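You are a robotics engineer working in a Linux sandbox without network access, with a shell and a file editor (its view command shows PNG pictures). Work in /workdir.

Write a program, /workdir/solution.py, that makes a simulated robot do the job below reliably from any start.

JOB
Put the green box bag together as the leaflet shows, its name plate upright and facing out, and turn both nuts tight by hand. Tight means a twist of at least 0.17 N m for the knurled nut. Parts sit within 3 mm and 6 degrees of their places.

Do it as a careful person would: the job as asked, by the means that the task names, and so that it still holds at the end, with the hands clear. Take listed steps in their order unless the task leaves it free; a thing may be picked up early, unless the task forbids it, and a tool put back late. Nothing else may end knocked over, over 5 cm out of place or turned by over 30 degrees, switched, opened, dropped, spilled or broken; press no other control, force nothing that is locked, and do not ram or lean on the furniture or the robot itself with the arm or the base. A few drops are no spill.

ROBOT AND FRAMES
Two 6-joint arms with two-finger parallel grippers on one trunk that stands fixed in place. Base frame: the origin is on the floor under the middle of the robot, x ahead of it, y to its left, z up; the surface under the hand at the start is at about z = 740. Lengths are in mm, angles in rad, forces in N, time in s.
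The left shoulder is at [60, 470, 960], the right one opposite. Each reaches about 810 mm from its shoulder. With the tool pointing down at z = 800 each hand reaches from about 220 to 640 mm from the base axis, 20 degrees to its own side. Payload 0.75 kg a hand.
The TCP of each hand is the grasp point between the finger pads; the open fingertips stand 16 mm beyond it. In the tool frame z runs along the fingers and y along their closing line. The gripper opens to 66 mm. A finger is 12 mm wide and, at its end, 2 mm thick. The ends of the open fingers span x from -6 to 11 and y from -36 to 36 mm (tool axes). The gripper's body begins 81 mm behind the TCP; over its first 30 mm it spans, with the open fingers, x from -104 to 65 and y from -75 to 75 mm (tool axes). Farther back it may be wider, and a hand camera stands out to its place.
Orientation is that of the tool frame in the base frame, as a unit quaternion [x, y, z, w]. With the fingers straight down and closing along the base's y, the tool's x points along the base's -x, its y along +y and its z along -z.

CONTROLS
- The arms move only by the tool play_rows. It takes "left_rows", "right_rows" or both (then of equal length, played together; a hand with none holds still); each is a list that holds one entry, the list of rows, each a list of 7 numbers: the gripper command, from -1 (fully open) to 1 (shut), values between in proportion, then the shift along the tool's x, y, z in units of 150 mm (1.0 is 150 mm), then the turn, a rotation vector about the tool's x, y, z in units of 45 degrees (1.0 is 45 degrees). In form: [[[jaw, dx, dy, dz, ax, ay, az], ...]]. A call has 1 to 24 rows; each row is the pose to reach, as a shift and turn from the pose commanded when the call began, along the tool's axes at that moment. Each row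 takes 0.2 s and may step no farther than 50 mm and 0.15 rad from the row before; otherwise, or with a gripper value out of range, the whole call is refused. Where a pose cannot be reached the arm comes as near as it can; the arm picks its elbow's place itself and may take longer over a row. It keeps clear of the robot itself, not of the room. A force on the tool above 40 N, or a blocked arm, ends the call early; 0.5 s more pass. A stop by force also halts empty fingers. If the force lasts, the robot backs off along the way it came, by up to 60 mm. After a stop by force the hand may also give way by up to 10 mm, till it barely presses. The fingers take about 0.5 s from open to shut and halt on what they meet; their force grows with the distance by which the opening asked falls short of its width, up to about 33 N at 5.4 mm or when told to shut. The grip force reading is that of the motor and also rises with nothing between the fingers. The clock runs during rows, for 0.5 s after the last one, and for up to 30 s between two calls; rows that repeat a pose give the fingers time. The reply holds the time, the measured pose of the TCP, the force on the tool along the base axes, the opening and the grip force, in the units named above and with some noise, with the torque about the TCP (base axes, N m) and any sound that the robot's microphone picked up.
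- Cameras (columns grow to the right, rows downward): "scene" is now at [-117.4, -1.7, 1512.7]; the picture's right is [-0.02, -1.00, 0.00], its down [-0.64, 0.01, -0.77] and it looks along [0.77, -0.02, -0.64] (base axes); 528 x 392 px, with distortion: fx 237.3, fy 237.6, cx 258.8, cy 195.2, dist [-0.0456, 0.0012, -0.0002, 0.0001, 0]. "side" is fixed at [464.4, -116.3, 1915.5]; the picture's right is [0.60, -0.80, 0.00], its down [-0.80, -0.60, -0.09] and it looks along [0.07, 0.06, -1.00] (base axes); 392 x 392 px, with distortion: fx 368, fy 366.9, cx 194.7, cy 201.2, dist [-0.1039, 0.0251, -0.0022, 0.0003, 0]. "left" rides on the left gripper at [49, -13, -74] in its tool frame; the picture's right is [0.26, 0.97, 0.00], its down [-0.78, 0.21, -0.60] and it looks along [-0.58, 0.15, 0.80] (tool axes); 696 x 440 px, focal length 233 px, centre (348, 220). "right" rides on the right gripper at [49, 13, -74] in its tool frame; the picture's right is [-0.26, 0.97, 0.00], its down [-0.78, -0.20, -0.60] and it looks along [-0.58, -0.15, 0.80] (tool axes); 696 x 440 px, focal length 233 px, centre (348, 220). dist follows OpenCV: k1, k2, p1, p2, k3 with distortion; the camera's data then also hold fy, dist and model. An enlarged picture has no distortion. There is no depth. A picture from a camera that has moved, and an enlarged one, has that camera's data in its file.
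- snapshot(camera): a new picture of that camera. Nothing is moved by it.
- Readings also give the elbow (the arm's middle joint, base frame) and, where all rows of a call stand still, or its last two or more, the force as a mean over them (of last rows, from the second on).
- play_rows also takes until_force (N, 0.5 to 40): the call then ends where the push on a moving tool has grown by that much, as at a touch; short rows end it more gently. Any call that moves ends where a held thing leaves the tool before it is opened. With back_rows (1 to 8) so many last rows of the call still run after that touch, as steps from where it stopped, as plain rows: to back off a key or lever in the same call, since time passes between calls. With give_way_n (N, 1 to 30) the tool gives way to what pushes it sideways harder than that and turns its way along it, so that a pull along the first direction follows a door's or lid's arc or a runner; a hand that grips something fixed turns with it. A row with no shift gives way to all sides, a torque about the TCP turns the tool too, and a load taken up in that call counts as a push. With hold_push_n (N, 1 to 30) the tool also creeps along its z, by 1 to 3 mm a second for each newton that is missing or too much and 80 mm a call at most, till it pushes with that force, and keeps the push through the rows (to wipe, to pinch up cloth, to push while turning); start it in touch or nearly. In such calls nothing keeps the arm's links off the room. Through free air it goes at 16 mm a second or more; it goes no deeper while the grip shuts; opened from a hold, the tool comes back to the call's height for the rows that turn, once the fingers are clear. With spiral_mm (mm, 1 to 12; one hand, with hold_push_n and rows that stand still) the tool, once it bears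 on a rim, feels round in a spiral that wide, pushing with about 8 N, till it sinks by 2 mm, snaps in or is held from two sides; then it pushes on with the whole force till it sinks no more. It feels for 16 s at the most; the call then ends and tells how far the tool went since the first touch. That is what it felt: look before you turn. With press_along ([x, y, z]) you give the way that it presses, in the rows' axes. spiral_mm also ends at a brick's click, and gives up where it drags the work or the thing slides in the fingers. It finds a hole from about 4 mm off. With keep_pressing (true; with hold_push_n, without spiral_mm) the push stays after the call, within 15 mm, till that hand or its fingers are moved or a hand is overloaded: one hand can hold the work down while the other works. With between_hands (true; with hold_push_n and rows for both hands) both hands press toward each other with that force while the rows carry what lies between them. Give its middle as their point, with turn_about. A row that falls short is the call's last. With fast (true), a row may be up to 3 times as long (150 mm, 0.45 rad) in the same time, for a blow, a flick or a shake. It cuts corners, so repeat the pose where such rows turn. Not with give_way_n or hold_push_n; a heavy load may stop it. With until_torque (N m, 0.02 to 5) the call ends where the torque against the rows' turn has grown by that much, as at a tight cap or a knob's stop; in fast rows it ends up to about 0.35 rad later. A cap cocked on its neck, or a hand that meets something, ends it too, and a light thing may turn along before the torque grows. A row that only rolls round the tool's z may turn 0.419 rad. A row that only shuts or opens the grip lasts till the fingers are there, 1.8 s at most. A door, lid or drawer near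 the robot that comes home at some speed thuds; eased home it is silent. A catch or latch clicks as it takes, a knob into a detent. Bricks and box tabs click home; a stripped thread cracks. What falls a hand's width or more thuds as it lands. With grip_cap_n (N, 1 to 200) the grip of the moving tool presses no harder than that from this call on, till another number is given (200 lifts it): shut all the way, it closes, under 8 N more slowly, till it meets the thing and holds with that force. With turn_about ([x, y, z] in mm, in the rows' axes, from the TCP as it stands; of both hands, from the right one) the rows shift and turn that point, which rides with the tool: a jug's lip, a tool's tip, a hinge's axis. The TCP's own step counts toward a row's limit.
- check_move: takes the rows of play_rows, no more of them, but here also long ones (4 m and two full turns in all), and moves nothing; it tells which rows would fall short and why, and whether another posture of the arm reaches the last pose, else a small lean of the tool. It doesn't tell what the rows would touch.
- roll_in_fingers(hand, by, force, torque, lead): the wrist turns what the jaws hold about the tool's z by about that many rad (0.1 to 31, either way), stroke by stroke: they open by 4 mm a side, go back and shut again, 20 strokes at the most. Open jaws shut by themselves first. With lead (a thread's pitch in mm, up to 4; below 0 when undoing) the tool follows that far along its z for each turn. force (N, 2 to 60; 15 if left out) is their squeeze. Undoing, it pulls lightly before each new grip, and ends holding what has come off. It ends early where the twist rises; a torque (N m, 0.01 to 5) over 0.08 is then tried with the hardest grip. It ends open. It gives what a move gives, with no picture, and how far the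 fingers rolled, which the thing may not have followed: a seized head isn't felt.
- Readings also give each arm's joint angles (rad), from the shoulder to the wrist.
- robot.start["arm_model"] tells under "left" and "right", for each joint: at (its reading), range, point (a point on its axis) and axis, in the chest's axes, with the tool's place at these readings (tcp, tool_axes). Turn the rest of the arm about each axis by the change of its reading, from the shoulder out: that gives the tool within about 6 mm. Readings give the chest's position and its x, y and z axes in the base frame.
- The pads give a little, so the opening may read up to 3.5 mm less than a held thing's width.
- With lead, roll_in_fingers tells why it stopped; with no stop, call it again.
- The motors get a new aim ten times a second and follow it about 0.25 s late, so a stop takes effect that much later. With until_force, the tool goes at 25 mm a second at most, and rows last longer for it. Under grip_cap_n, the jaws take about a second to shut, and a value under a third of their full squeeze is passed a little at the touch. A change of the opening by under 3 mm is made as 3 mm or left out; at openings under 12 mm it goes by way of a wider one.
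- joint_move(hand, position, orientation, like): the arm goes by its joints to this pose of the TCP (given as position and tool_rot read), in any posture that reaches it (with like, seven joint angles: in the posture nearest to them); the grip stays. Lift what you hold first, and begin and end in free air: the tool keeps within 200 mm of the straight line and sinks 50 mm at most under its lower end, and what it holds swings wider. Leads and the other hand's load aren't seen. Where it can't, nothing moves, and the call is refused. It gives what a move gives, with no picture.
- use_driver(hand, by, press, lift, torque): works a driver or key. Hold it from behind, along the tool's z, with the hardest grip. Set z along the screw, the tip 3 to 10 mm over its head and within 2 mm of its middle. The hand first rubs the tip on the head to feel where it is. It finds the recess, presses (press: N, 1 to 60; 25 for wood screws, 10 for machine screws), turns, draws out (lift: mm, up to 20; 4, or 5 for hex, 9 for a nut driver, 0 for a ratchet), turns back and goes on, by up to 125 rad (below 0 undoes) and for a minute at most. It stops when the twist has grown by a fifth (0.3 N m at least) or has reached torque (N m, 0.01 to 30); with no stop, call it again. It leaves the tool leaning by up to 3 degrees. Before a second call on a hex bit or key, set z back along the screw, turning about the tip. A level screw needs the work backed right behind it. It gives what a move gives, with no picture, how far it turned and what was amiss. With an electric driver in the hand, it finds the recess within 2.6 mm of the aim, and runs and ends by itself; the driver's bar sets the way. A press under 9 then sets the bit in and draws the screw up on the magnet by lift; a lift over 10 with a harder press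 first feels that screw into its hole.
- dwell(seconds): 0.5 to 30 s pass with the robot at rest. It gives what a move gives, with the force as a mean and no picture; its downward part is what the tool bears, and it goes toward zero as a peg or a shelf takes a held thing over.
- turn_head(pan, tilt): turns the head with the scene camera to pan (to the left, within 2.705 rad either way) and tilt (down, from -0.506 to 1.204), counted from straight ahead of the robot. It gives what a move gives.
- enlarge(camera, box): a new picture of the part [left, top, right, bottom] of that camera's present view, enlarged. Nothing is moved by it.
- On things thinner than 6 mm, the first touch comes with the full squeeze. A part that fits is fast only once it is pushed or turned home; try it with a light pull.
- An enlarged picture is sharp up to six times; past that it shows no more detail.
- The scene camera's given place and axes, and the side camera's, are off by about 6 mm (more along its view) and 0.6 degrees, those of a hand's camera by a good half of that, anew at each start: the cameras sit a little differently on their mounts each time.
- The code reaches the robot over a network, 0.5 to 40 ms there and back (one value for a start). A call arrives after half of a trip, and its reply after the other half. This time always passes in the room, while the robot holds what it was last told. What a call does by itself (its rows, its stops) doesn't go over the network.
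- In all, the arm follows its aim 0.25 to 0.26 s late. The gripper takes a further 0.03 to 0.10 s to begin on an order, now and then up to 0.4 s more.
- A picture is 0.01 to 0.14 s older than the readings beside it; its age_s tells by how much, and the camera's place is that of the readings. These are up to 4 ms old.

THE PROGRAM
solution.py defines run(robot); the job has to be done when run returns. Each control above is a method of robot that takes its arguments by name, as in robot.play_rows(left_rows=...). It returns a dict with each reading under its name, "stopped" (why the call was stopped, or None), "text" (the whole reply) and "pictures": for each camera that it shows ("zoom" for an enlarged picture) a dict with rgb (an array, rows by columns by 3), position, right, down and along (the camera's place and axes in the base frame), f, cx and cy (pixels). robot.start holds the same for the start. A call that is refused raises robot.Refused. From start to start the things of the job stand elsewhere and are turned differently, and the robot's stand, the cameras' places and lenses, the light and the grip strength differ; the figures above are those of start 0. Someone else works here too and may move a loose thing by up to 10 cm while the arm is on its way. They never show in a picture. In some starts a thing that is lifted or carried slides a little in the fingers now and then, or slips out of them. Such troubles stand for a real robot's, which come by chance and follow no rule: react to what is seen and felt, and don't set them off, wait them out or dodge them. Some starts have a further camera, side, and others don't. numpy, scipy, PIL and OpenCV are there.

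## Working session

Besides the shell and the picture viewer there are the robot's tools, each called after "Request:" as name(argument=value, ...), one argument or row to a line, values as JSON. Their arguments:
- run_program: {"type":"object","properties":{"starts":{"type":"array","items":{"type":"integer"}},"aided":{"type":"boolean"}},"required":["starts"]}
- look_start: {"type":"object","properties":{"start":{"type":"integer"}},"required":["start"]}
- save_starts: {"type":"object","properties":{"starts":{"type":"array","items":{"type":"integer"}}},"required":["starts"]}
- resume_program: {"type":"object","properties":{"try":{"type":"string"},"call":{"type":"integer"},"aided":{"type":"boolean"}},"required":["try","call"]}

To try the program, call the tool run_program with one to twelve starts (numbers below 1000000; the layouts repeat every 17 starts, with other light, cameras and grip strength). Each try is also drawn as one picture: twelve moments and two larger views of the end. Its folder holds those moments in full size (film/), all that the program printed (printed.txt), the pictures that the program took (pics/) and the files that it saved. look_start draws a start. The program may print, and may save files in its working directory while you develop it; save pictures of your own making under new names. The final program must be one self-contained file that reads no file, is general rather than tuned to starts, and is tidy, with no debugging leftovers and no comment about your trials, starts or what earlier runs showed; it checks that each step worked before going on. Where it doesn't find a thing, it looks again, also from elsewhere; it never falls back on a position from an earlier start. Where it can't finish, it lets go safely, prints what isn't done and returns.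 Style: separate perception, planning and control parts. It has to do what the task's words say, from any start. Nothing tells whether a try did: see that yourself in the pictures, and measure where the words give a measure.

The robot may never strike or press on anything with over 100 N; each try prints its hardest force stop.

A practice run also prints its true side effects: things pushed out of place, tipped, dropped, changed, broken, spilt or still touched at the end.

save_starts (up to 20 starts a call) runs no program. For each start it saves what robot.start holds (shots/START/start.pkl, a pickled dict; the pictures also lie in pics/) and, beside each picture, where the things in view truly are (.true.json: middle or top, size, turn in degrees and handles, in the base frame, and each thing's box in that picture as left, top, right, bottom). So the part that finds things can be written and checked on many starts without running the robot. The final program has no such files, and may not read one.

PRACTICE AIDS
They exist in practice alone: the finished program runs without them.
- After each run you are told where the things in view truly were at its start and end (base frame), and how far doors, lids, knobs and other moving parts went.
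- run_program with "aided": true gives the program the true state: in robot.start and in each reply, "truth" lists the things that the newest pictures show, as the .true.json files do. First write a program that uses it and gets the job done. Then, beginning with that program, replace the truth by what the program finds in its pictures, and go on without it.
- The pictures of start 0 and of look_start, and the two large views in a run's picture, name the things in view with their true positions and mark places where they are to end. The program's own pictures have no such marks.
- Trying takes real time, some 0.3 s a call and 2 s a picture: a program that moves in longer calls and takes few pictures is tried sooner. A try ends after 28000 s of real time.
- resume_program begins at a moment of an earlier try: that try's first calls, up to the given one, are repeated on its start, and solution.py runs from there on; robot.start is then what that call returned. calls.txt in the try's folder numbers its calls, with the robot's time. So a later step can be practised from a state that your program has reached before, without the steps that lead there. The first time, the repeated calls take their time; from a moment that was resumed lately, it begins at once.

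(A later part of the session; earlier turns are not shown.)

```bash
cd /workdir && cat src/i_planning.py && cat src/c_parts.py
```

```text
# =============================================================================
# Planning: keeping clear of things
# =============================================================================

CLEARANCE = 24.0
BACK_OF_TABLE = np.array([(780, y, z) for y in range(-350, 351, 10) for z in range(740, 1001, 20)], float)


def room_at_base(points):
    """How far the nearest of some points is in front of the robot's base plate, or above it."""
    return np.maximum(points[:, 0] - BASE_PLATE.high[0], points[:, 2] - BASE_PLATE.high[2]).min()


class Surroundings:
    """What one arm must keep clear of, as points."""

    def __init__(self, world, hand, leave_out=(), other_rolls=(0.0,)):
        self.world, self.hand = world, hand
        self.held = [(kind_of(name).shape, world.relative(hand, name)) for name in world.riding_on(hand)]
        bodies = world.bodies([name for name in world.things()
                               if name not in leave_out and name not in world.riding_on(hand)])
        tool = world.place(other(hand))
        bodies += arm_bodies(other(hand), world.joints[other(hand)], tool)[1:] + finger_bodies(tool, WIDEST)
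        bodies += [(HAND_BODY, tool @ pose(axes=rot_z(roll))) for roll in other_rolls]
        self.things = np.vstack([apply(place, shape.cloud) for shape, place in bodies] + [BACK_OF_TABLE])
        self.solids = [(shape, inverse(place)) for shape, place in bodies]

    def _distance(self, bodies, points, within):
        for shape, place in bodies:
            middle, radius = apply(place, (shape.low + shape.high) / 2), norm(shape.high - shape.low) / 2
            near = points[(np.abs(points - middle) < radius + within).all(1)]
            within = shape.distance(apply(inverse(place), near), within)
        return within

    def finger_room(self, tool, gap):
        fingers = finger_bodies(tool, gap)
        corners = np.vstack([apply(place, finger.hull) for finger, place in fingers])
        return min(self._distance(fingers, self.things, 30.0), room_at_base(corners))

    def cuts_in(self, points):
        """Whether any of the points is well inside a thing, or below the table."""
        return points[:, 2].min() < TABLE - 1.5 or any(
            shape.distance(apply(back, points), -1.0) < -1 for shape, back in self.solids
            if norm(apply(back, points[0]) - shape.middle) < norm(shape.high - shape.middle) + 90)

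    def body_room(self, tool, q):
        """Room round the hand's body and the forearm; the robot's base plate asks for more than things do."""
        bodies = arm_bodies(self.hand, q, tool)[:2]
        corners = apply(tool, HAND_BODY.points)
        return min(self._distance(bodies, self.things, 40.0), corners[:, 2].min() - TABLE, room_at_base(corners) - 5)

    def load_room(self, tool):
        return self._distance([(shape, tool @ local) for shape, local in self.held], self.things, 40.0)

    def cost(self, tool, gap, finger_room=2.0):
        """What speaks against having the tool here; infinite if it can't be."""
        q = self.world.joints_for(self.hand, tool)
        in_joints = room_in_joints(q)
        if in_joints < 0 or apply(tool, HAND_BODY.points)[:, 2].min() < TABLE + 7:
            return np.inf
        fingers = self.finger_room(tool, gap)
        body = self.body_room(tool, q) if fingers >= finger_room else 0
        if body < 7 or self.cuts_in(apply(tool, fingertips(gap))):
            return np.inf
        return 6 * max(0.25 - in_joints, 0) + max(25 - body, 0) / 8 + max(6 - fingers, 0) / 8 + 0.05 * abs(q[5])

    def reaches(self, tool):
        return room_in_joints(self.world.joints_for(self.hand, tool)) >= 0

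    def _raised(self, tool, by):
        """Joint angles for the tool raised, and drawn in or out as far as its reach asks."""
        inward = unit((SHOULDER[self.hand] - tool[:3, 3] + TOOL_LENGTH * tool[:3, 2]) * [1, 1, 0])
        choices = (self.world.joints_for(self.hand, pose(by * UP + way * inward) @ tool)
                   for way in (0, *range(8, 160, 8), *range(-15, -150, -15)))
        return next((q for q in choices if room_in_joints(q) >= 0), None)

    def _room(self, tool, q, gap):
        """The least room round the hand and its load."""
        points = np.vstack([apply(tool @ local, shape.points) for shape, local in self.held]
                           + [tool[None, :3, 3] + 16 * tool[:3, 2]])
        return min(self.finger_room(tool, gap), self.body_room(tool, q), self.load_room(tool), room_at_base(points),
                   points[:, 2].min() - TABLE)

    def _tightness(self, path, gap):
        """By how much (mm) a path comes closer to things than it should; near its ends it may be as close as they."""
        joints = np.vstack([np.linspace(a, b, int(np.abs(b - a).max() / 0.05) + 2) for a, b in zip(path, path[1:])])
        tools = [self.world.tool_at(self.hand, q) for q in joints]
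        room = np.array([self._room(tool, q, gap) for tool, q in zip(tools, joints)])
        wanted = np.full(len(room), CLEARANCE)
        for end in (0, -1):
            way = np.array([norm((tool[:3, 3] - tools[end][:3, 3])[:2]) for tool in tools])
            wanted = np.minimum(wanted, min(room[end], CLEARANCE) - 4 + 0.5 * way)
        return (wanted - room).max()

    def _lowest(self, tool, gap):
        """How low the tool can come straight down from a pose."""
        while self.reaches(raised(tool, -8)):
            spare = self._room(tool, self.world.joints_for(self.hand, tool), gap) - CLEARANCE - 2
            if spare < 2:
                break
            tool = raised(tool, -spare)
        return tool[2, 3]

    def _lowered(self, up, down, gap):
        """The way between two upright legs, as low as things allow."""
        tools = [self.world.tool_at(self.hand, q)
                 for q in np.linspace(up[-1], down[0], int(np.abs(down[0] - up[-1]).max() / 0.04) + 2)]
        way = np.r_[0, np.cumsum([max(norm(s[:3]), 120 * norm(s[3:])) for s in map(step_between, tools, tools[1:])])]
        legs = [[(q, self.world.tool_at(self.hand, q)[2, 3]) for q in leg] for leg in (up, down)]
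        lowest = np.array([self._lowest(tool, gap) for tool in tools])
        lowest[[0, -1]] = np.maximum(lowest[[0, -1]], (legs[0][0][1], legs[1][-1][1]))
        levels = (lowest - 2 * np.maximum(np.abs(way - way[:, None]) - 15, 0)).max(1)
        across = [self.world.joints_for(self.hand, raised(tool, min(z - tool[2, 3], 0)))
                  for tool, z in zip(tools, levels)]
        return [q for q, z in legs[0] if z <= levels[0]] + across + [q for q, z in legs[1] if z <= levels[-1]]

    def way_out(self, gap):
        """Joint angles that lead up from where the tool is, until the hand and its load are clear of things."""
        tool, path = self.world.place(self.hand), [self.world.joints[self.hand]]
        for q in (self._raised(tool, by) for by in range(10, 200, 10)):
            if q is None:
                break
            path.append(q)
            if self._room(self.world.tool_at(self.hand, q), q, gap) >= CLEARANCE:
                break
        return path

    def route(self, goal, gap):
        """Joint angles that lead to a pose: straight up, over everything, and straight down. A load is kept as
        low as things allow, so that a fall does little harm."""
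        world, hand = self.world, self.hand
        ends = (world.place(hand), world.joints[hand]), (goal, world.joints_for(hand, goal))
        best = np.inf, None, None
        for level in max(tool[2, 3] for tool, _ in ends) + np.arange(0, 260, 30):
            legs = [[q] + [self._raised(tool, by) for by in np.linspace(0, level - tool[2, 3], 6)[1:]]
                    for tool, q in ends]
            up, down = ([q for q in leg if q is not None] for leg in (legs[0], legs[1][::-1]))
            best = min(best, (self._tightness(up + down, gap), up, down), key=lambda way: way[0])
            if best[0] <= 0:
                break
        tightness, up, down = best
        if self.held:
            low = self._lowered(up, down, gap)
            if self._tightness(low, gap) <= max(tightness, 0) + 3:
                return low
        return up + down


# =============================================================================
# Models: the parts. x runs along a part, -y is its front, and the origin is the middle of its underside
# =============================================================================

TABLE, WORK_AREA = 740.0, np.array([[195.0, -560.0], [750.0, 560.0]])
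BAG_TOP, STUD_X, STUD_TOP = 105.0, 95.0, 134.0
BOTH = (1, -1)


def rib(inner, outer, ys, bottom, top, tip, taper):
    """One side of a groove; its top slopes away from the groove."""
    return np.vstack([box((inner, outer), ys, (bottom, top - taper)),
                      box((outer + np.sign(inner - outer) * tip, outer), ys, (top,))])


def walls(material, outside, cavity_x, cavity_y, floor):
    """An open box with the given outside, as five convex pieces."""
    ends, sides = outside.copy(), outside.copy()
    ends[:, 0] = np.where(outside[:, 0] < 0, cavity_x, outside[:, 0])
    sides[:, 0] = np.sign(outside[:, 0]) * cavity_x
    sides[:, 1] = np.where(outside[:, 1] < 0, cavity_y, outside[:, 1])
    pieces = [mirrored(ends, x=s) for s in BOTH] + [mirrored(sides, y=s) for s in BOTH]
    return [(material, p) for p in pieces + [box((-cavity_x, cavity_x), (-cavity_y, cavity_y), (0, floor))]]


def stud_holes(z, radius):
    return [("hole", "brass", circle(s * STUD_X, 0, z, radius, 24), UP) for s in BOTH]


def bag_shape():
    pieces = walls("green", rounded_box((-110, 110), (-36, 36), (0, BAG_TOP), 4.9), 79.9, 31, 9)
    pieces.append(("brass", box((-29, 29), (-44, -36), (66.9, 70.4))))
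    for s in BOTH:
        pieces += [("brass", lathe(s * STUD_X, 0, [(2.95, BAG_TOP), (2.95, STUD_TOP - 1), (2, STUD_TOP)], 24)),
                   ("brass", box((s * 25.6, s * 29), (-44, -36), (70.4, 102.7))),
                   ("brass", box((s * 21.6, s * 25.6), (-44, -41.3), (70.4, 99.8)))]
    return Shape(pieces, trust=lambda p: p[:, 2] > 12)


# Too little light gets this deep into the bag to show any edges.
SHADE = Shape([("black", box((-79, 79), (-30, 30), (10, 82)))], grain=50)


@lru_cache(None)
def lining_shape(width=61):
    """A grip across the lining squashes it to a smaller width."""
    pieces = walls("tan", box((-79.5, 79.5), (-30.5, 30.5), (0, 96)), 76.5, 27.5, 3)
    pieces += [("tan", rib(x + k * 2.9, x + k * 6, (s * 24.5, s * 27.5), 3, 94.6, 1.15, 4.7))
               for x in (33.85, -33.85) for k in BOTH for s in BOTH]
    return Shape([(material, points * [1, width / 61, 1]) for material, points in pieces],
                 trust=lambda p: (p[:, 2] > 70) | (np.abs(p[:, 0]) > 79) | (np.abs(p[:, 1]) > width / 2 - 0.5))


def divider_shape():
    return Shape([("red", box((-27.1, 27.1), (-2.4, 2.4), (0, 90)))]
                 + [("red", rib(k * 3, k * 6.2, (s * 2.4, s * 5.6), 0, 90, 1.1, 4.3)) for k in BOTH for s in BOTH])


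GLASS = np.array([26.2, 39.3])


def mirror_shape():
    glass = np.array([(x * GLASS[0], -2.45, 44 + z * GLASS[1]) for x, z in ((-1, -1), (1, -1), (1, 1), (-1, 1))])
    return Shape([("steel", box((-30.9, 30.9), (-2.45, 2.45), (0, 88)))],
                 [("glass", "steel", mirrored(glass, s, s), (0, -s, 0)) for s in BOTH])


# The name on the plate's front, in cells 0.5 mm wide and 1 mm high.
LETTERING = np.array([[" .+#".index(cell) for cell in row] for row in (
    "                                                                            ",
    "   ....   ..              .+.                                               ",
    "  .+##+  .+#+.            .++.                                              ",
    "   +##+  .###.    ..  ....+++.  ...         .....    ..   ..     ..   ...   ",
    "   +##+. .##+.   +##+.++..+##. .+##.  ... .+++.+++  +##. .+#+.  .##. .+#+.  ",
    "   +##+   +##+   +##+.   .###+  +###....  +##+.+++  +##.  +##.  +##.  +##.  ",
    "  .###+   .###.  +##.     ###+   +###+.   +##+.     +##.  +##.  +##.  +##+  ",
    "  .###+   .##+.  +##.    .###+    +##+.   .##+.     +##.  +##.  +##.  +##+  ",
    "   .++.  ....    .++.     .++.    .++.     .....    .++.  .++.  ....  ..+.  ",
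    "                                                                            ")], np.float32)


def plate_shape():
    return Shape([("brass", box((-25, 25), (-1.75, 1.75), (0, 32)))], grain=1)


def rim_shape():
    return Shape([("brass", box((s * 72.5, s * 112), (-44, 44), (0, 6))) for s in BOTH]
                 + [("brass", box((-72.5, 72.5), (s * 25.05, s * 44), (0, 6))) for s in BOTH], stud_holes(6, 3.9))


def handle_shape():
    b = np.arange(16) * np.pi / 8
    rings = [np.c_[(63.2 + 6.84 * np.cos(b)) * np.cos(a), 6.84 * np.sin(b), 3.3 + (62.8 + 6.84 * np.cos(b)) * np.sin(a)]
             for a in np.linspace(0, np.pi, 17)[1:-1]]
    return Shape([("brass", box((s * 51.2, s * 109), (-12.9, 12.9), (0, 5.5))) for s in BOTH]
                 + [("brass", lathe(s * 62.7, 0, [(8.2, 5.5), (8.2, 15)], 16)) for s in BOTH]
                 + [("amber", np.vstack(pair)) for pair in zip(rings, rings[1:])], stud_holes(5.5, 3.8),
                 trust=lambda p: (p[:, 2] > 20) | ((p[:, 2] < 6) & (np.hypot(np.abs(p[:, 0]) - 62.7, p[:, 1]) > 9)))


def washer_shape():
    return Shape([("red", lathe(0, 0, [(11.5, 0), (12.5, 1), (12.5, 7), (11.5, 8)], 48))],
                 [("red", "red", circle(0, 0, 8, 4.2, 24), UP)], grain=1)


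def nut_shape():
    dome = [(12.5 * np.cos(a), 12 + 10.8 * np.sin(a)) for a in np.linspace(0.15, 1.45, 9)]
    return Shape([("brass", lathe(0, 0, [(12.5, 0), (12.5, 12)] + dome, 48))],
                 [("brass", "brass", circle(0, 0, 0, 4.2, 24)[::-1], -UP)], grain=1)


HOLDER_SLOTS = {"divider 1": -101.0, "divider 2": -34.0, "mirror": 38.0, "plate": 106.0}


def holder_shape():
    clips = [("tan", box((x + k * apart - 5, x + k * apart + 5), (s * 3, s * 9), (6, top)))
             for x, apart, top in zip(HOLDER_SLOTS.values(), (17, 17, 20, 15), (24, 24, 24, 16))
             for k in BOTH for s in BOTH]
    return Shape([("tan", box((-135, 135), (-22, 22), (0, 6)))] + clips, trust=lambda p: np.abs(p[:, 1]) > 10)


def rest_shape():
    return Shape([("tan", box((s * 74, s * 86), (-50, 50), (0, 14))) for s in BOTH]
                 + [("tan", box((-74, 74), (-6, 6), (0, 4)))])


class Pinch:
    """Two opposite faces to hold a part by. point lies between the pads, which close along across and come in
    along inward; steady: good enough to fit the part with; soft: the faces give under a squeeze."""

    def __init__(self, point, across, width, inward=(0, 0, -1), cost=0.0, steady=True, soft=False):
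        y, z = np.asarray(across, float), np.asarray(inward, float)
        self.frame = pose(point, np.c_[np.cross(y, z), y, z])
        self.width, self.cost, self.steady, self.soft = width, cost, steady, soft


class Kind:
    """A kind of part. alike: the poses in which it looks and fits the same. tumbles: the other ways it may lie.
    A flat part has the same outline however it is flipped."""

    def __init__(self, shape, pinches=(), alike=(np.eye(4),), tumbles=(), is_round=False, is_flat=False):
        self.shape, self.pinches, self.alike, self.is_round, self.is_flat = shape, pinches, alike, is_round, is_flat
        self.flips = [np.eye(4)] + [half_turn(axis, shape.middle[2]) for axis in (Y, UP, X)]
        self.rests = [shift(z=-(shape.points @ axes[2]).min()) @ pose(axes=axes) for axes in (np.eye(3), *tumbles)]


def half_turn(axis, z=0.0):
    return shift(z=z) @ pose(axes=turn(np.pi * np.asarray(axis))) @ shift(z=-z)


def round_pinches(z, inward=-UP, **traits):
    return [Pinch((0, 0, z), rot_z(a) @ X, 25, rot_z(a) @ inward, **traits) for a in np.arange(12) * 15 * DEG]


def panel_pinches(width, thickness, height, top):
    """For a panel that has fallen: by its long edges, with the fingertips just level with its far face; and by its
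    faces, from below or from a side."""
    return ([Pinch((0, 0, top), X, width, cost=4)]
            + [Pinch((0, s * (thickness / 2 - 4.4), z), X, width, s * Y, 4, z == top)
               for s in BOTH for z in (top, height / 2, height - top)]
            + [Pinch((s * (width / 2 - 9), 0, z), Y, thickness, -s * X, 4, False)
               for s in BOTH for z in (top, height - top)])


def crown_pinches():
    """For the top of the handle's arch, from straight above or from aside."""
    return [Pinch((0, 0, 67), rot_x(a * DEG) @ Y, 13.7, rot_x(a * DEG) @ -UP, (a / 15) ** 2, a == 0)
            for a in range(-45, 46, 5)]


def leg_pinches(angle):
    """For a handle on its side: across the arch, this far up from a foot."""
    radii = [np.array([s * np.cos(angle), 0, np.sin(angle)]) for s in BOTH]
    return [Pinch(63 * radius + 3.3 * UP, radius, 13.7, s * Y, 4, False) for radius in radii for s in BOTH]


REVERSIBLE = (np.eye(4), half_turn(UP))
ON_FACE, ON_END, TOPSY = rot_x(90 * DEG), rot_y(90 * DEG), rot_x(180 * DEG)
KINDS = {
    "bag": Kind(bag_shape(), [Pinch((s * STUD_X, 0, 92), X, 30) for s in BOTH], tumbles=(ON_FACE, ON_FACE.T)),
    "lining": Kind(lining_shape(), [Pinch((0, 0, 86), Y, 61, soft=True), Pinch((0, 0, 12), Y, 61, UP, 1, False, True)]
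                   + [Pinch((0, s * 29, 78), Y, 3, cost=1, steady=False) for s in BOTH]
                   + [Pinch((s * 78, y, z), X, 3, cost=2 + abs(y) / 4, steady=False)
                      for s in BOTH for y, z in ((0, 78), (8, 84), (-8, 84))], REVERSIBLE, (ON_FACE, ON_END, TOPSY)),
    "divider": Kind(divider_shape(), [Pinch((0, 0, 80), Y, 12)] + panel_pinches(54.2, 4.8, 90, 80), REVERSIBLE,
                    (ON_FACE, ON_END), is_flat=True),
    "mirror": Kind(mirror_shape(), [Pinch((0, 0, 78), Y, 4.9)] + panel_pinches(61.8, 4.9, 88, 78), REVERSIBLE,
                   (ON_FACE, ON_END), is_flat=True),
    "plate": Kind(plate_shape(), [Pinch((0, 0, 27), Y, 3.5)] + panel_pinches(50, 3.5, 32, 26),
                  tumbles=(ON_FACE, ON_FACE.T), is_flat=True),
    "rim": Kind(rim_shape(), [Pinch((x, s * 34.5, 5.5), Y, 19, cost=abs(x) / 12, steady=not x)
                              for s in BOTH for x in (0, 45, -45)]
                + [Pinch((s * 92.2, 0, 5.5), X, 39.5, cost=2, steady=False) for s in BOTH], REVERSIBLE, is_flat=True),
    "handle": Kind(handle_shape(), crown_pinches() + leg_pinches(20 * DEG) + leg_pinches(60 * DEG),
                   REVERSIBLE, (rot_x(96 * DEG),)),
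    "washer": Kind(washer_shape(), round_pinches(6.5), REVERSIBLE, (ON_FACE,), is_round=True, is_flat=True),
    "nut": Kind(nut_shape(), round_pinches(10.5) + [pinch for z, inward in ((7, Y), (7, -Y), (5, UP))
                                                    for pinch in round_pinches(z, inward, cost=1, steady=False)],
                REVERSIBLE, (rot_x(86 * DEG), rot_x(163 * DEG)), is_round=True),
    "holder": Kind(holder_shape()),
    "rest": Kind(rest_shape()),
}

# What the two stands carry at first, and where.
STOCK = {"holder": {name: shift(x, 0, 6) for name, x in HOLDER_SLOTS.items()}, "rest": {"rim": shift(z=14)}}

# Where each part sits in the bag, in the leaflet's order.
SEATS = {
    "lining": shift(z=9),
    "divider 1": pose((-33.85, 0, 12), rot_z(90 * DEG)), "divider 2": pose((33.85, 0, 12), rot_z(90 * DEG)),
    "mirror": shift(z=12), "plate": shift(0, -38.6, 70.4), "rim": shift(z=105), "handle": shift(z=111),
    "washer 1": shift(-STUD_X, 0, 117), "washer 2": shift(STUD_X, 0, 117),
    "nut 1": shift(-STUD_X, 0, 125), "nut 2": shift(STUD_X, 0, 125),
}
THINGS = ("bag", *STOCK, *SEATS)
NUTS = ("nut 1", "nut 2")
THREAD_PITCH = 1.0


class Fit:
    """How a part goes in. entry: how far above its seat it begins to engage. hosts: what it slides into.
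    snug: along which of its x and y it has next to no play. bias: where to aim beside the seat, along y.
    last: the way that it slides by itself, because the fingers don't fit into the bag beside it.
    top: where to press if it sticks."""

    def __init__(self, entry, top, hosts=("bag",), snug=(0, 0), bias=0.0, last=0.0):
        self.entry, self.top, self.hosts = entry, top, hosts
        self.snug, self.bias, self.last = np.array([*snug, 0]), bias, last


FITS = {
    "lining": Fit(96, (0, 29, 96), snug=(1, 1), last=19),
    "divider": Fit(93, (0, 0, 90), ("lining",), (1, 0)),
    "mirror": Fit(90, (0, 0, 88), ("divider 1", "divider 2"), (1, 0)),
    "plate": Fit(32.3, (0, 0, 32), snug=(1, 0), bias=0.8, last=15),
    "rim": Fit(29, (0, 31, 6)), "handle": Fit(23, (0, 0, 73)), "washer": Fit(17, (0, 9, 8)), "nut": Fit(9, (0, 0, 23)),
}


def fit_of(name):
    return FITS[name.split()[0]]


def kind_of(name):
    return KINDS[name.split()[0]]
```

```bash
cd /workdir && cat src/l_hands.py
```

```text
# =============================================================================
# Control: what a hand does with a part
# =============================================================================

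HOME = {hand: backward(hand, pose((200, 620 * side, 1050), pointing_down(0.3 * side))) for hand, side in SIDE.items()}
GENTLE_GRIP, TURNING_GRIP, FULL_GRIP = 9, 15, 200


class Hand:
    def __init__(self, link, world, eyes, name):
        self.link, self.world, self.eyes, self.name = link, world, eyes, name
        self.arm, self.part, self.grip = Arm(link, world, name), None, None

    def at_home(self):
        return np.abs(self.world.joints[self.name] - HOME[self.name]).max() < 0.1

    def park(self):
        if not self.at_home():
            self.arm.travel(self.world.tool_at(self.name, HOME[self.name]))
            self.arm.jump(HOME[self.name])

    def tool_for(self, place):
        """The tool's pose that has the held part at a place."""
        return place @ self.world.relative(self.part, self.name)

    def underside(self):
        """The held part's lower corners, in the tool frame."""
        shape = kind_of(self.part).shape
        return apply(self.world.relative(self.name, self.part), box(*zip(shape.low[:2], shape.high[:2]), (0,)))

    def slip(self):
        """How far (mm, rad) the held part is from where the grip has it."""
        step = step_between(self.grip.tool @ pose(PAD), self.world.relative(self.part, self.name) @ pose(PAD))
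        return norm(step[:3]), norm(step[3:])

    def present_grip(self):
        return self.grip.slid_to(self.world.relative(self.part, self.name))

    def see(self, name, also=()):
        if name not in self.eyes.look(self.name, [name], also=also):
            raise Setback(f"the {self.name} hand doesn't see the {name}")

    def holds(self, grip):
        return max(grip.width - 4.5 - 10 * grip.pinch.soft, 1) < self.arm.gap < grip.width + 2.5

    def is_empty(self):
        return self.arm.gap <= 1

    def check_hold(self):
        if self.is_empty():
            raise Setback(f"the {self.part} has slipped out of the {self.name} hand")
        if self.slip()[1] > 20 * DEG:
            raise Setback(f"the {self.part} isn't held the way that was planned")

    def _check_load(self):
        """The bag is too big to be seen by the hand that holds it."""
        if not self.is_empty() and self.part != "bag":
            self.eyes.look(self.name, [self.part])
        self.check_hold()

    def _lift(self):
        """How high a part is lifted before it goes anywhere; the bag droops in the fingers."""
        return LIFT + (22 if self.part == "bag" else 4)

    def _note_hold(self, part, grip):
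        """The pads have centred the part and squared it up."""
        frame = self.world.relative(self.name, part) @ grip.pinch.frame
        across = frame[:3, 1] * np.sign(frame[1, 1])
        squared = pose(frame[:3, 3] * [1, 0, 1], turn(np.cross(across, Y)) @ frame[:3, :3])
        self.part, self.grip = part, grip
        self.world.put(part, squared @ inverse(grip.pinch.frame), np.full(6, 1e-3), self.name)
        self.world.shake(part, np.array([1.2, 0.4, 1.0, 0.015, 0.025, 0.015]), self.arm.tool @ pose(PAD))
        if grip.pinch.soft:
            self.world.shapes[part] = lining_shape(round(2 * self.arm.gap + 2) / 2)

    def _watch(self, part, planned):
        """Makes sure that a part is still about where it was planned for."""
        if not self.eyes.look(self.name, [part]):
            self.world.miss(part)
            raise Setback(f"the {self.name} hand doesn't see the {part}")
        step = step_between(planned, self.world.place(part))
        if norm(step[:3]) > 12 or norm(step[3:]) > 20 * DEG:
            raise Setback(f"the {part} isn't where it was")

    def _reach_round(self, part, grip):
        """Brings the open fingers round a part by sight; returns the tool's pose there."""
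        world, arm, planned = self.world, self.arm, self.world.place(part)

        def tool(back=0.0):
            return backed(gripping_pose(kind_of(part).shape, world.place(part), grip), back)

        stand_off, along = tool(grip.depth + STAND_OFF), tool()[:3, 2]
        arm.open_to(WIDEST if Surroundings(world, self.name).finger_room(stand_off, WIDEST) > 6 else grip.opening)
        arm.travel(stand_off)
        self._watch(part, planned)
        arm.open_to(grip.opening)
        for _ in range(3):
            arm.settle(tool(grip.depth + 4), FINGER_TIP[:4], along, 0.8)
            self._watch(part, planned)
            miss = arm.miss(tool(grip.depth + 4), FINGER_TIP[:4], along)[0]
            if miss < 1.2:
                break
        if miss > 3:
            raise Setback(f"the {self.name} hand doesn't get to the {part}")
        arm.sink(tool())
        return tool()

    def take(self, part, grip):
        tool = self._reach_round(part, grip)
        self.arm.shut(GENTLE_GRIP if grip.pinch.soft else FULL_GRIP)
        if not self.holds(grip):
            self.arm.open_to(grip.opening)
            self.withdraw(part)
            self.world.lose(part)
            raise Setback(f"the {self.name} hand gets no proper hold of the {part}")
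        self._note_hold(part, grip)
        self.arm.line(raised(tool, self._lift()), pace=6)
        self._check_load()

    def release(self, opening):
        self.arm.open_to(opening)
        self.world.shapes[self.part], self.part = kind_of(self.part).shape, None

    def withdraw(self, part):
        """Rises until the fingers are clear of a part; a finger that is under it is drawn out first."""
        shape = kind_of(part).shape
        if abs(self.arm.tool[2, 1]) > 0.25:
            depth = depth_in(shape, self.world.relative(part, self.name), self.arm.gap)
            self.arm.line(backed(self.arm.tool, depth + 15))
        top = apply(self.world.place(part), shape.hull)[:, 2].max()
        tips = apply(self.arm.tool, fingertips(self.arm.gap))[:, 2].min()
        self.arm.line(raised(self.arm.tool, max(top - tips, 0) + 20))
        self.arm.open_to(WIDEST)

    def set_down(self, goal):
        """Lowers the held part onto the table. Unless it stands upright there, it has to be looked for anew."""
        world, part = self.world, self.part
        self.arm.travel(self.tool_for(raised(goal, self._lift())))
        self._check_load()
        self.arm.settle(self.tool_for(raised(goal, self._lift() - 25)), self.underside(), -UP, 2.0, tries=4)
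        self.arm.lower(self.tool_for(raised(goal, -1.5)))
        place = world.place(part)
        self.release(self.grip.parting)
        if is_upright(goal):
            place = pose((*place[:2, 3], TABLE), rot_z(yaw_of(place)))
        world.put(part, place, spread(2.5, 0.1, 0.1, 1.5))
        self.withdraw(part)
        if not is_upright(goal) or not self.eyes.look(self.name, [part]):
            world.lose(part)

    def _point_at(self, tool):
        """Brings the shut fingertips to just above a pose."""
        self.arm.shut(GENTLE_GRIP)
        self.arm.travel(raised(tool, 45))
        self.arm.settle(raised(tool, 25), FINGER_TIP[:4], -UP, 1.0, tries=5)
        self.arm.sink(raised(tool, 5))

    def press_on(self, part, force):
        """Presses on a part's top, and stays there."""
        touch = pressing_pose(self.world, self.name, part, apply(self.world.place(part), fit_of(part).top))
        if not touch.hand:
            raise Setback(f"the {self.name} hand has no room to press on the {part}")
        self._point_at(touch.goal)
        if not self.arm.press(force, touch.goal[2, 3]):
            raise Setback(f"the {self.name} hand doesn't meet the {part}")

    def push(self, part, tool, way):
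        """Pushes a part over the table with shut fingertips. Where it ends has to be looked for."""
        self._point_at(tool)
        self.arm.rise(-5, 3)
        self.arm.move_by(way, 5)
        self.arm.move_by(45 * UP - 8 * unit(way), 8)
        self.world.lose(part)
        self.arm.open_to(WIDEST)
        self.park()

    def steady_bag(self, nut):
        """Takes hold of the bag by its handle, on the side that is far from a nut."""
        cost, tool = steadying_pose(self.world, self.name, nut)
        if cost == np.inf:
            raise Setback(f"the {self.name} hand has no room to hold the bag")
        aim = inverse(self.world.place("handle")) @ tool
        self.arm.open_to(WIDEST)
        self.arm.travel(raised(tool, 50))
        self.see("handle", also=["bag"])
        self.arm.settle(raised(self.world.place("handle") @ aim, 12), FINGER_TIP[:4], -UP, 1.0, tries=5)
        self.arm.sink(self.world.place("handle") @ aim)
        self.arm.shut(GENTLE_GRIP)
        if not 8 < self.arm.gap < 17:
            raise Setback(f"the {self.name} hand has no proper hold of the handle")

    def back_off(self):
        """After a setback: gets clear of things. A part that has left the fingers counts as lost."""
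        if self.part:
            self.arm.let_fingers_settle()
            if not self.is_empty():
                return self.arm.get_clear()
            self.world.lose(self.part)
            self.release(8.0)
        elif self.arm.opening == 0 and not self.is_empty():
            self.arm.open_to(self.arm.gap + 12)
        self.park()
        self.arm.open_to(WIDEST)


# =============================================================================
# Control: putting a part in
# =============================================================================

class Insertion:
    """Brings the part that a hand holds to its seat."""

    def __init__(self, hand, turned):
        self.hand, self.arm, self.world, self.eyes = hand, hand.arm, hand.world, hand.eyes
        self.part, self.fit, self.turned = hand.part, fit_of(hand.part), turned

    def tool(self, height):
        return self.hand.tool_for(raised(seat_of(self.world, self.part), height) @ self.turned)

    def height(self):
        """How far the held part is above its seat."""
        return apply(inverse(seat_of(self.world, self.part)) @ self.arm.tool, self.hand.underside())[:, 2].mean()

    def _look(self):
        """Measures the held part and what it goes into; returns what was seen."""
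        shape = kind_of(self.part).shape
        mouth = apply(raised(seat_of(self.world, self.part), self.fit.entry),
                      box(*zip(shape.low[:2] - 15, shape.high[:2] + 15), (0,)))
        points = np.vstack([self.eyes.outline([self.part]), mouth])
        names = list(dict.fromkeys(["bag", *self.fit.hosts, self.part]))
        return self.eyes.look("scene", names, points) | self.eyes.look(self.hand.name, names, points)

    def sight(self):
        self.hand.check_hold()
        seen = self._look()
        self.hand.check_hold()
        if "bag" not in seen:
            self.world.miss("bag")
        if not {self.part, "bag"} <= seen:
            raise Setback(f"the {self.part} and the bag are not both in sight")

    def line_up(self, stages):
        """Brings the held part to the first of some tool poses by sight, coming in toward the second."""
        for _ in range(4):
            start, end = stages()[:2]
            along = unit(step_between(start, end)[:3])
            self.arm.settle(start, self.hand.underside(), along, 0.6)
            self.sight()
            across, short = self.arm.miss(stages()[0], self.hand.underside(), along)
            if across < 0.9 and short < 1.6:
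                break
        if across > 3:
            raise Setback(f"the {self.part} can't be lined up with its place")

    def after_touch(self):
        self.world.shake("bag", spread(0.8, 0, 0, 0.3))
        self.world.shake(self.part, np.array([0.3, 0.1, 0.3, 0.005, 0.015, 0.005]), self.arm.tool @ pose(PAD))

    def _stages(self, corner):
        seat = seat_of(self.world, self.part)
        return [self.hand.tool_for(seat @ stage) for stage in lead_in(self.part, self.turned, corner)]

    def _steadiness(self, corner):
        """A stroke is steadiest when the shoulder keeps sinking and the elbow is well bent."""
        first, last = (self.world.joints_for(self.hand.name, tool) for tool in self._stages(corner)[:2])
        return (np.clip((last[1] - first[1]) / 0.01, -1, 0.5) + 2 * min(first[2], 1.0)
                + 20 * min(room_in_joints(first), room_in_joints(last), 0.05))

    def _sinks_to(self, tool, pace, slack):
        self.arm.line(tool, pace=pace)
        corners = self.hand.underside()
        return (apply(self.arm.tool, corners) - apply(tool, corners))[:, 2].mean() < slack

    def _engage(self):
        """Brings the part a little way in; tells whether it went."""
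        corner = max(box(BOTH, BOTH, (0,))[:, :2], key=self._steadiness)
        self.line_up(lambda: self._stages(corner))
        went = all(self._sinks_to(tool, 1.5, 4.0) for tool in self._stages(corner)[1:])
        self.after_touch()
        if went:
            self.sight()
        return went and self.height() < lead_in(self.part, self.turned, corner)[-1][2, 3] + 4.5

    def _slide_home(self):
        """Takes the part down as far as the fingers have room; tells whether it went."""
        last = Planner(self.world, self.part).release_height(self.hand.name, self.tool(0), self.hand.grip.parting)
        last = self.fit.entry / 3 if last is None else last
        heights = np.arange(last, max(self.fit.entry - 25, last + 1), 22)[::-1]
        return all(self._sinks_to(self.tool(height), 5, 6.0) for height in heights)

    def run(self):
        hand = self.hand
        self.arm.travel(self.tool(self.fit.entry + 20))
        for _ in range(4):
            self.sight()
            if self._engage() and self._slide_home():
                hand.release(hand.grip.parting)
                self.world.put(self.part, SEATS[self.part], spread(0.7, 1.5, 0.7, 0.5), "bag")
                return hand.withdraw(self.part)
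            self.after_touch()
            self.arm.line(self.tool(self.fit.entry + 15))
        raise Setback(f"the {self.part} doesn't go in")


# =============================================================================
# Control: the nuts
# =============================================================================

STROKE, NUT_OPENING = 5.6, 37.0
STROKE_SINKS = THREAD_PITCH * STROKE / (2 * np.pi)
SNUG, ENOUGH_TWIST, TIGHT = 0.08, 0.22, 0.34  # N m as read, of which about 0.03 is the wrist's own friction


def wound_back(world, hand, tool):
    """The turn about the upright that puts the wrist, with the tool pointing down, at the start of a stroke."""
    return pose(axes=rot_z(STROKE / 2 - SIDE[hand] * world.joints_for(hand, tool)[5]))


class ThreadStart(Insertion):
    """Sets the nut that a hand holds on its stud, and gives it its first turn. A light grip softens the jolt that the
    bag gets as the thread catches."""

    def _takes(self):
        self.arm.shut(GENTLE_GRIP)
        self.line_up(lambda: [self.tool(self.fit.entry + 3), self.tool(0)])
        self.arm.line(self.tool(self.fit.entry - 4), pace=1.5)
        turned = self.height() < self.fit.entry - 0.3 and self.arm.roll(STROKE, STROKE_SINKS, until_torque=SNUG)
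        self.after_touch()
        self.hand.check_hold()
        return turned and {self.part, "bag"} <= self._look() and self.height() < self.fit.entry - 1.3

    def run(self):
        self.turned = self.turned @ wound_back(self.world, self.hand.name, self.tool(0))
        self.arm.travel(self.tool(self.fit.entry + 20))
        for _ in range(3):
            self.sight()
            if self._takes():
                height = self.height()
                self.arm.rise(3)
                self.hand.release(NUT_OPENING)
                return self.world.put(self.part, raised(SEATS[self.part], height), spread(0.3, 1, 0.3, 0.1), "bag")
            self.arm.shut(FULL_GRIP)
            self.arm.roll(self.arm.rolled_to(-STROKE / 2), -STROKE_SINKS)
            self.arm.line(self.tool(self.fit.entry + 15))
        raise Setback(f"the thread doesn't take the {self.part}")


class NutTurning:
    """Turns a nut that is on its stud."""

    def __init__(self, hand, nut):
        self.hand, self.nut, self.arm, self.world = hand, nut, hand.arm, hand.world
        self.light, self.firm = (Grip(kind_of(nut).shape, kind_of(nut).pinches[0], 0.0, False, on_axis)
                                 for on_axis in (True, False))

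    def _tool(self, grip):
        place = self.world.place(self.nut)
        return place @ wound_back(self.world, self.hand.name, place @ grip.tool) @ grip.tool

    def _look(self):
        """Brass hardly shows on brass; the nut's place also follows from the parts round it."""
        self.world.shake("bag", spread(1.5, 0, 0, 0.7))
        near = [self.nut.replace("nut", "washer"), "handle", "rim"]
        if not self.hand.eyes.look(self.hand.name, [self.nut], also=near):
            self.hand.see("bag")

    def _get_round(self, grip):
        """Brings the open fingers down round the nut."""
        self.arm.open_to(NUT_OPENING)
        self.arm.settle(raised(self._tool(grip), 22), FINGER_TIP[:4], -UP, 1.0)
        self.arm.sink(self._tool(grip))

    def come(self):
        if self.hand.at_home():
            self.arm.travel(raised(self._tool(self.firm), 45))
            self._look()
            self._get_round(self.firm)

    def _take_anew(self, grip, force, aside, deeper):
        """Opens, winds the wrist back, and takes the nut by its knurl, within so much aside and so much deeper."""
        self.arm.open_to(NUT_OPENING)
        self.arm.roll(self.arm.rolled_to(-STROKE / 2), step=0.41)
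        for attempt in range(4):
            self._look()
            x, y, z = (inverse(self.arm.tool) @ self._tool(grip))[:3, 3]
            if abs(x) < aside + 0.5 * attempt and abs(y) < 3.5 and -deeper < z < 2.5:
                self.arm.shut(force)
                break
            self._get_round(grip)
        if not self.hand.holds(grip):
            self.world.miss(self.nut)
            raise Setback(f"the {self.hand.name} hand gets no proper hold of the {self.nut}")

    def _let_go(self):
        self.arm.open_to(NUT_OPENING)
        self.hand.withdraw(self.nut)

    def run_down(self):
        """Turns the nut lightly, stroke by stroke, until it bears on its washer."""
        self.come()
        for _ in range(12):
            self._take_anew(self.light, TURNING_GRIP, 3.0, 5.5)
            free = self.arm.roll(STROKE, STROKE_SINKS, until_torque=SNUG)
            self.world.local[self.nut] = raised(self.world.local[self.nut], -STROKE_SINKS * (1 if free else 0.5))
            self.world.shake(self.nut, spread(0, 0.4, 0, 0))
            if not free and self.world.local[self.nut][2, 3] < SEATS[self.nut][2, 3] + 2.8:
                return self._let_go()
        raise Setback(f"the {self.nut} doesn't run down")

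    def _turn_firmly(self):
        """Turns on in small steps until the nut is tight or the fingers slip; returns the twists on the way."""
        self._take_anew(self.firm, FULL_GRIP, 1.3, 3.8)
        twists, turned = [0.0], 0.0
        while turned < 1.2 and twists[-1] < TIGHT and (max(twists) < ENOUGH_TWIST or twists[-1] > max(twists) - 0.1):
            step = 0.035 if twists[-1] > 0.13 else 0.07
            self.arm.roll(step)
            twists, turned = twists + [self.arm.twist], turned + step
        self.arm.unwind()
        return np.array(twists)

    def tighten(self):
        """The twist may rise and fall before the nut is home, so only a high one is believed at once. A grip that is
        too weak for that has to give enough twist several times over."""
        stalls = 0
        for _ in range(14):
            twists = self._turn_firmly()
            stalls = stalls + 1 if (twists[1:] + twists[:-1]).max() / 2 >= ENOUGH_TWIST else 0
            if twists[-1] >= TIGHT or stalls == 4:
                return self._let_go()
        raise Setback(f"the {self.nut} doesn't get tight")
```

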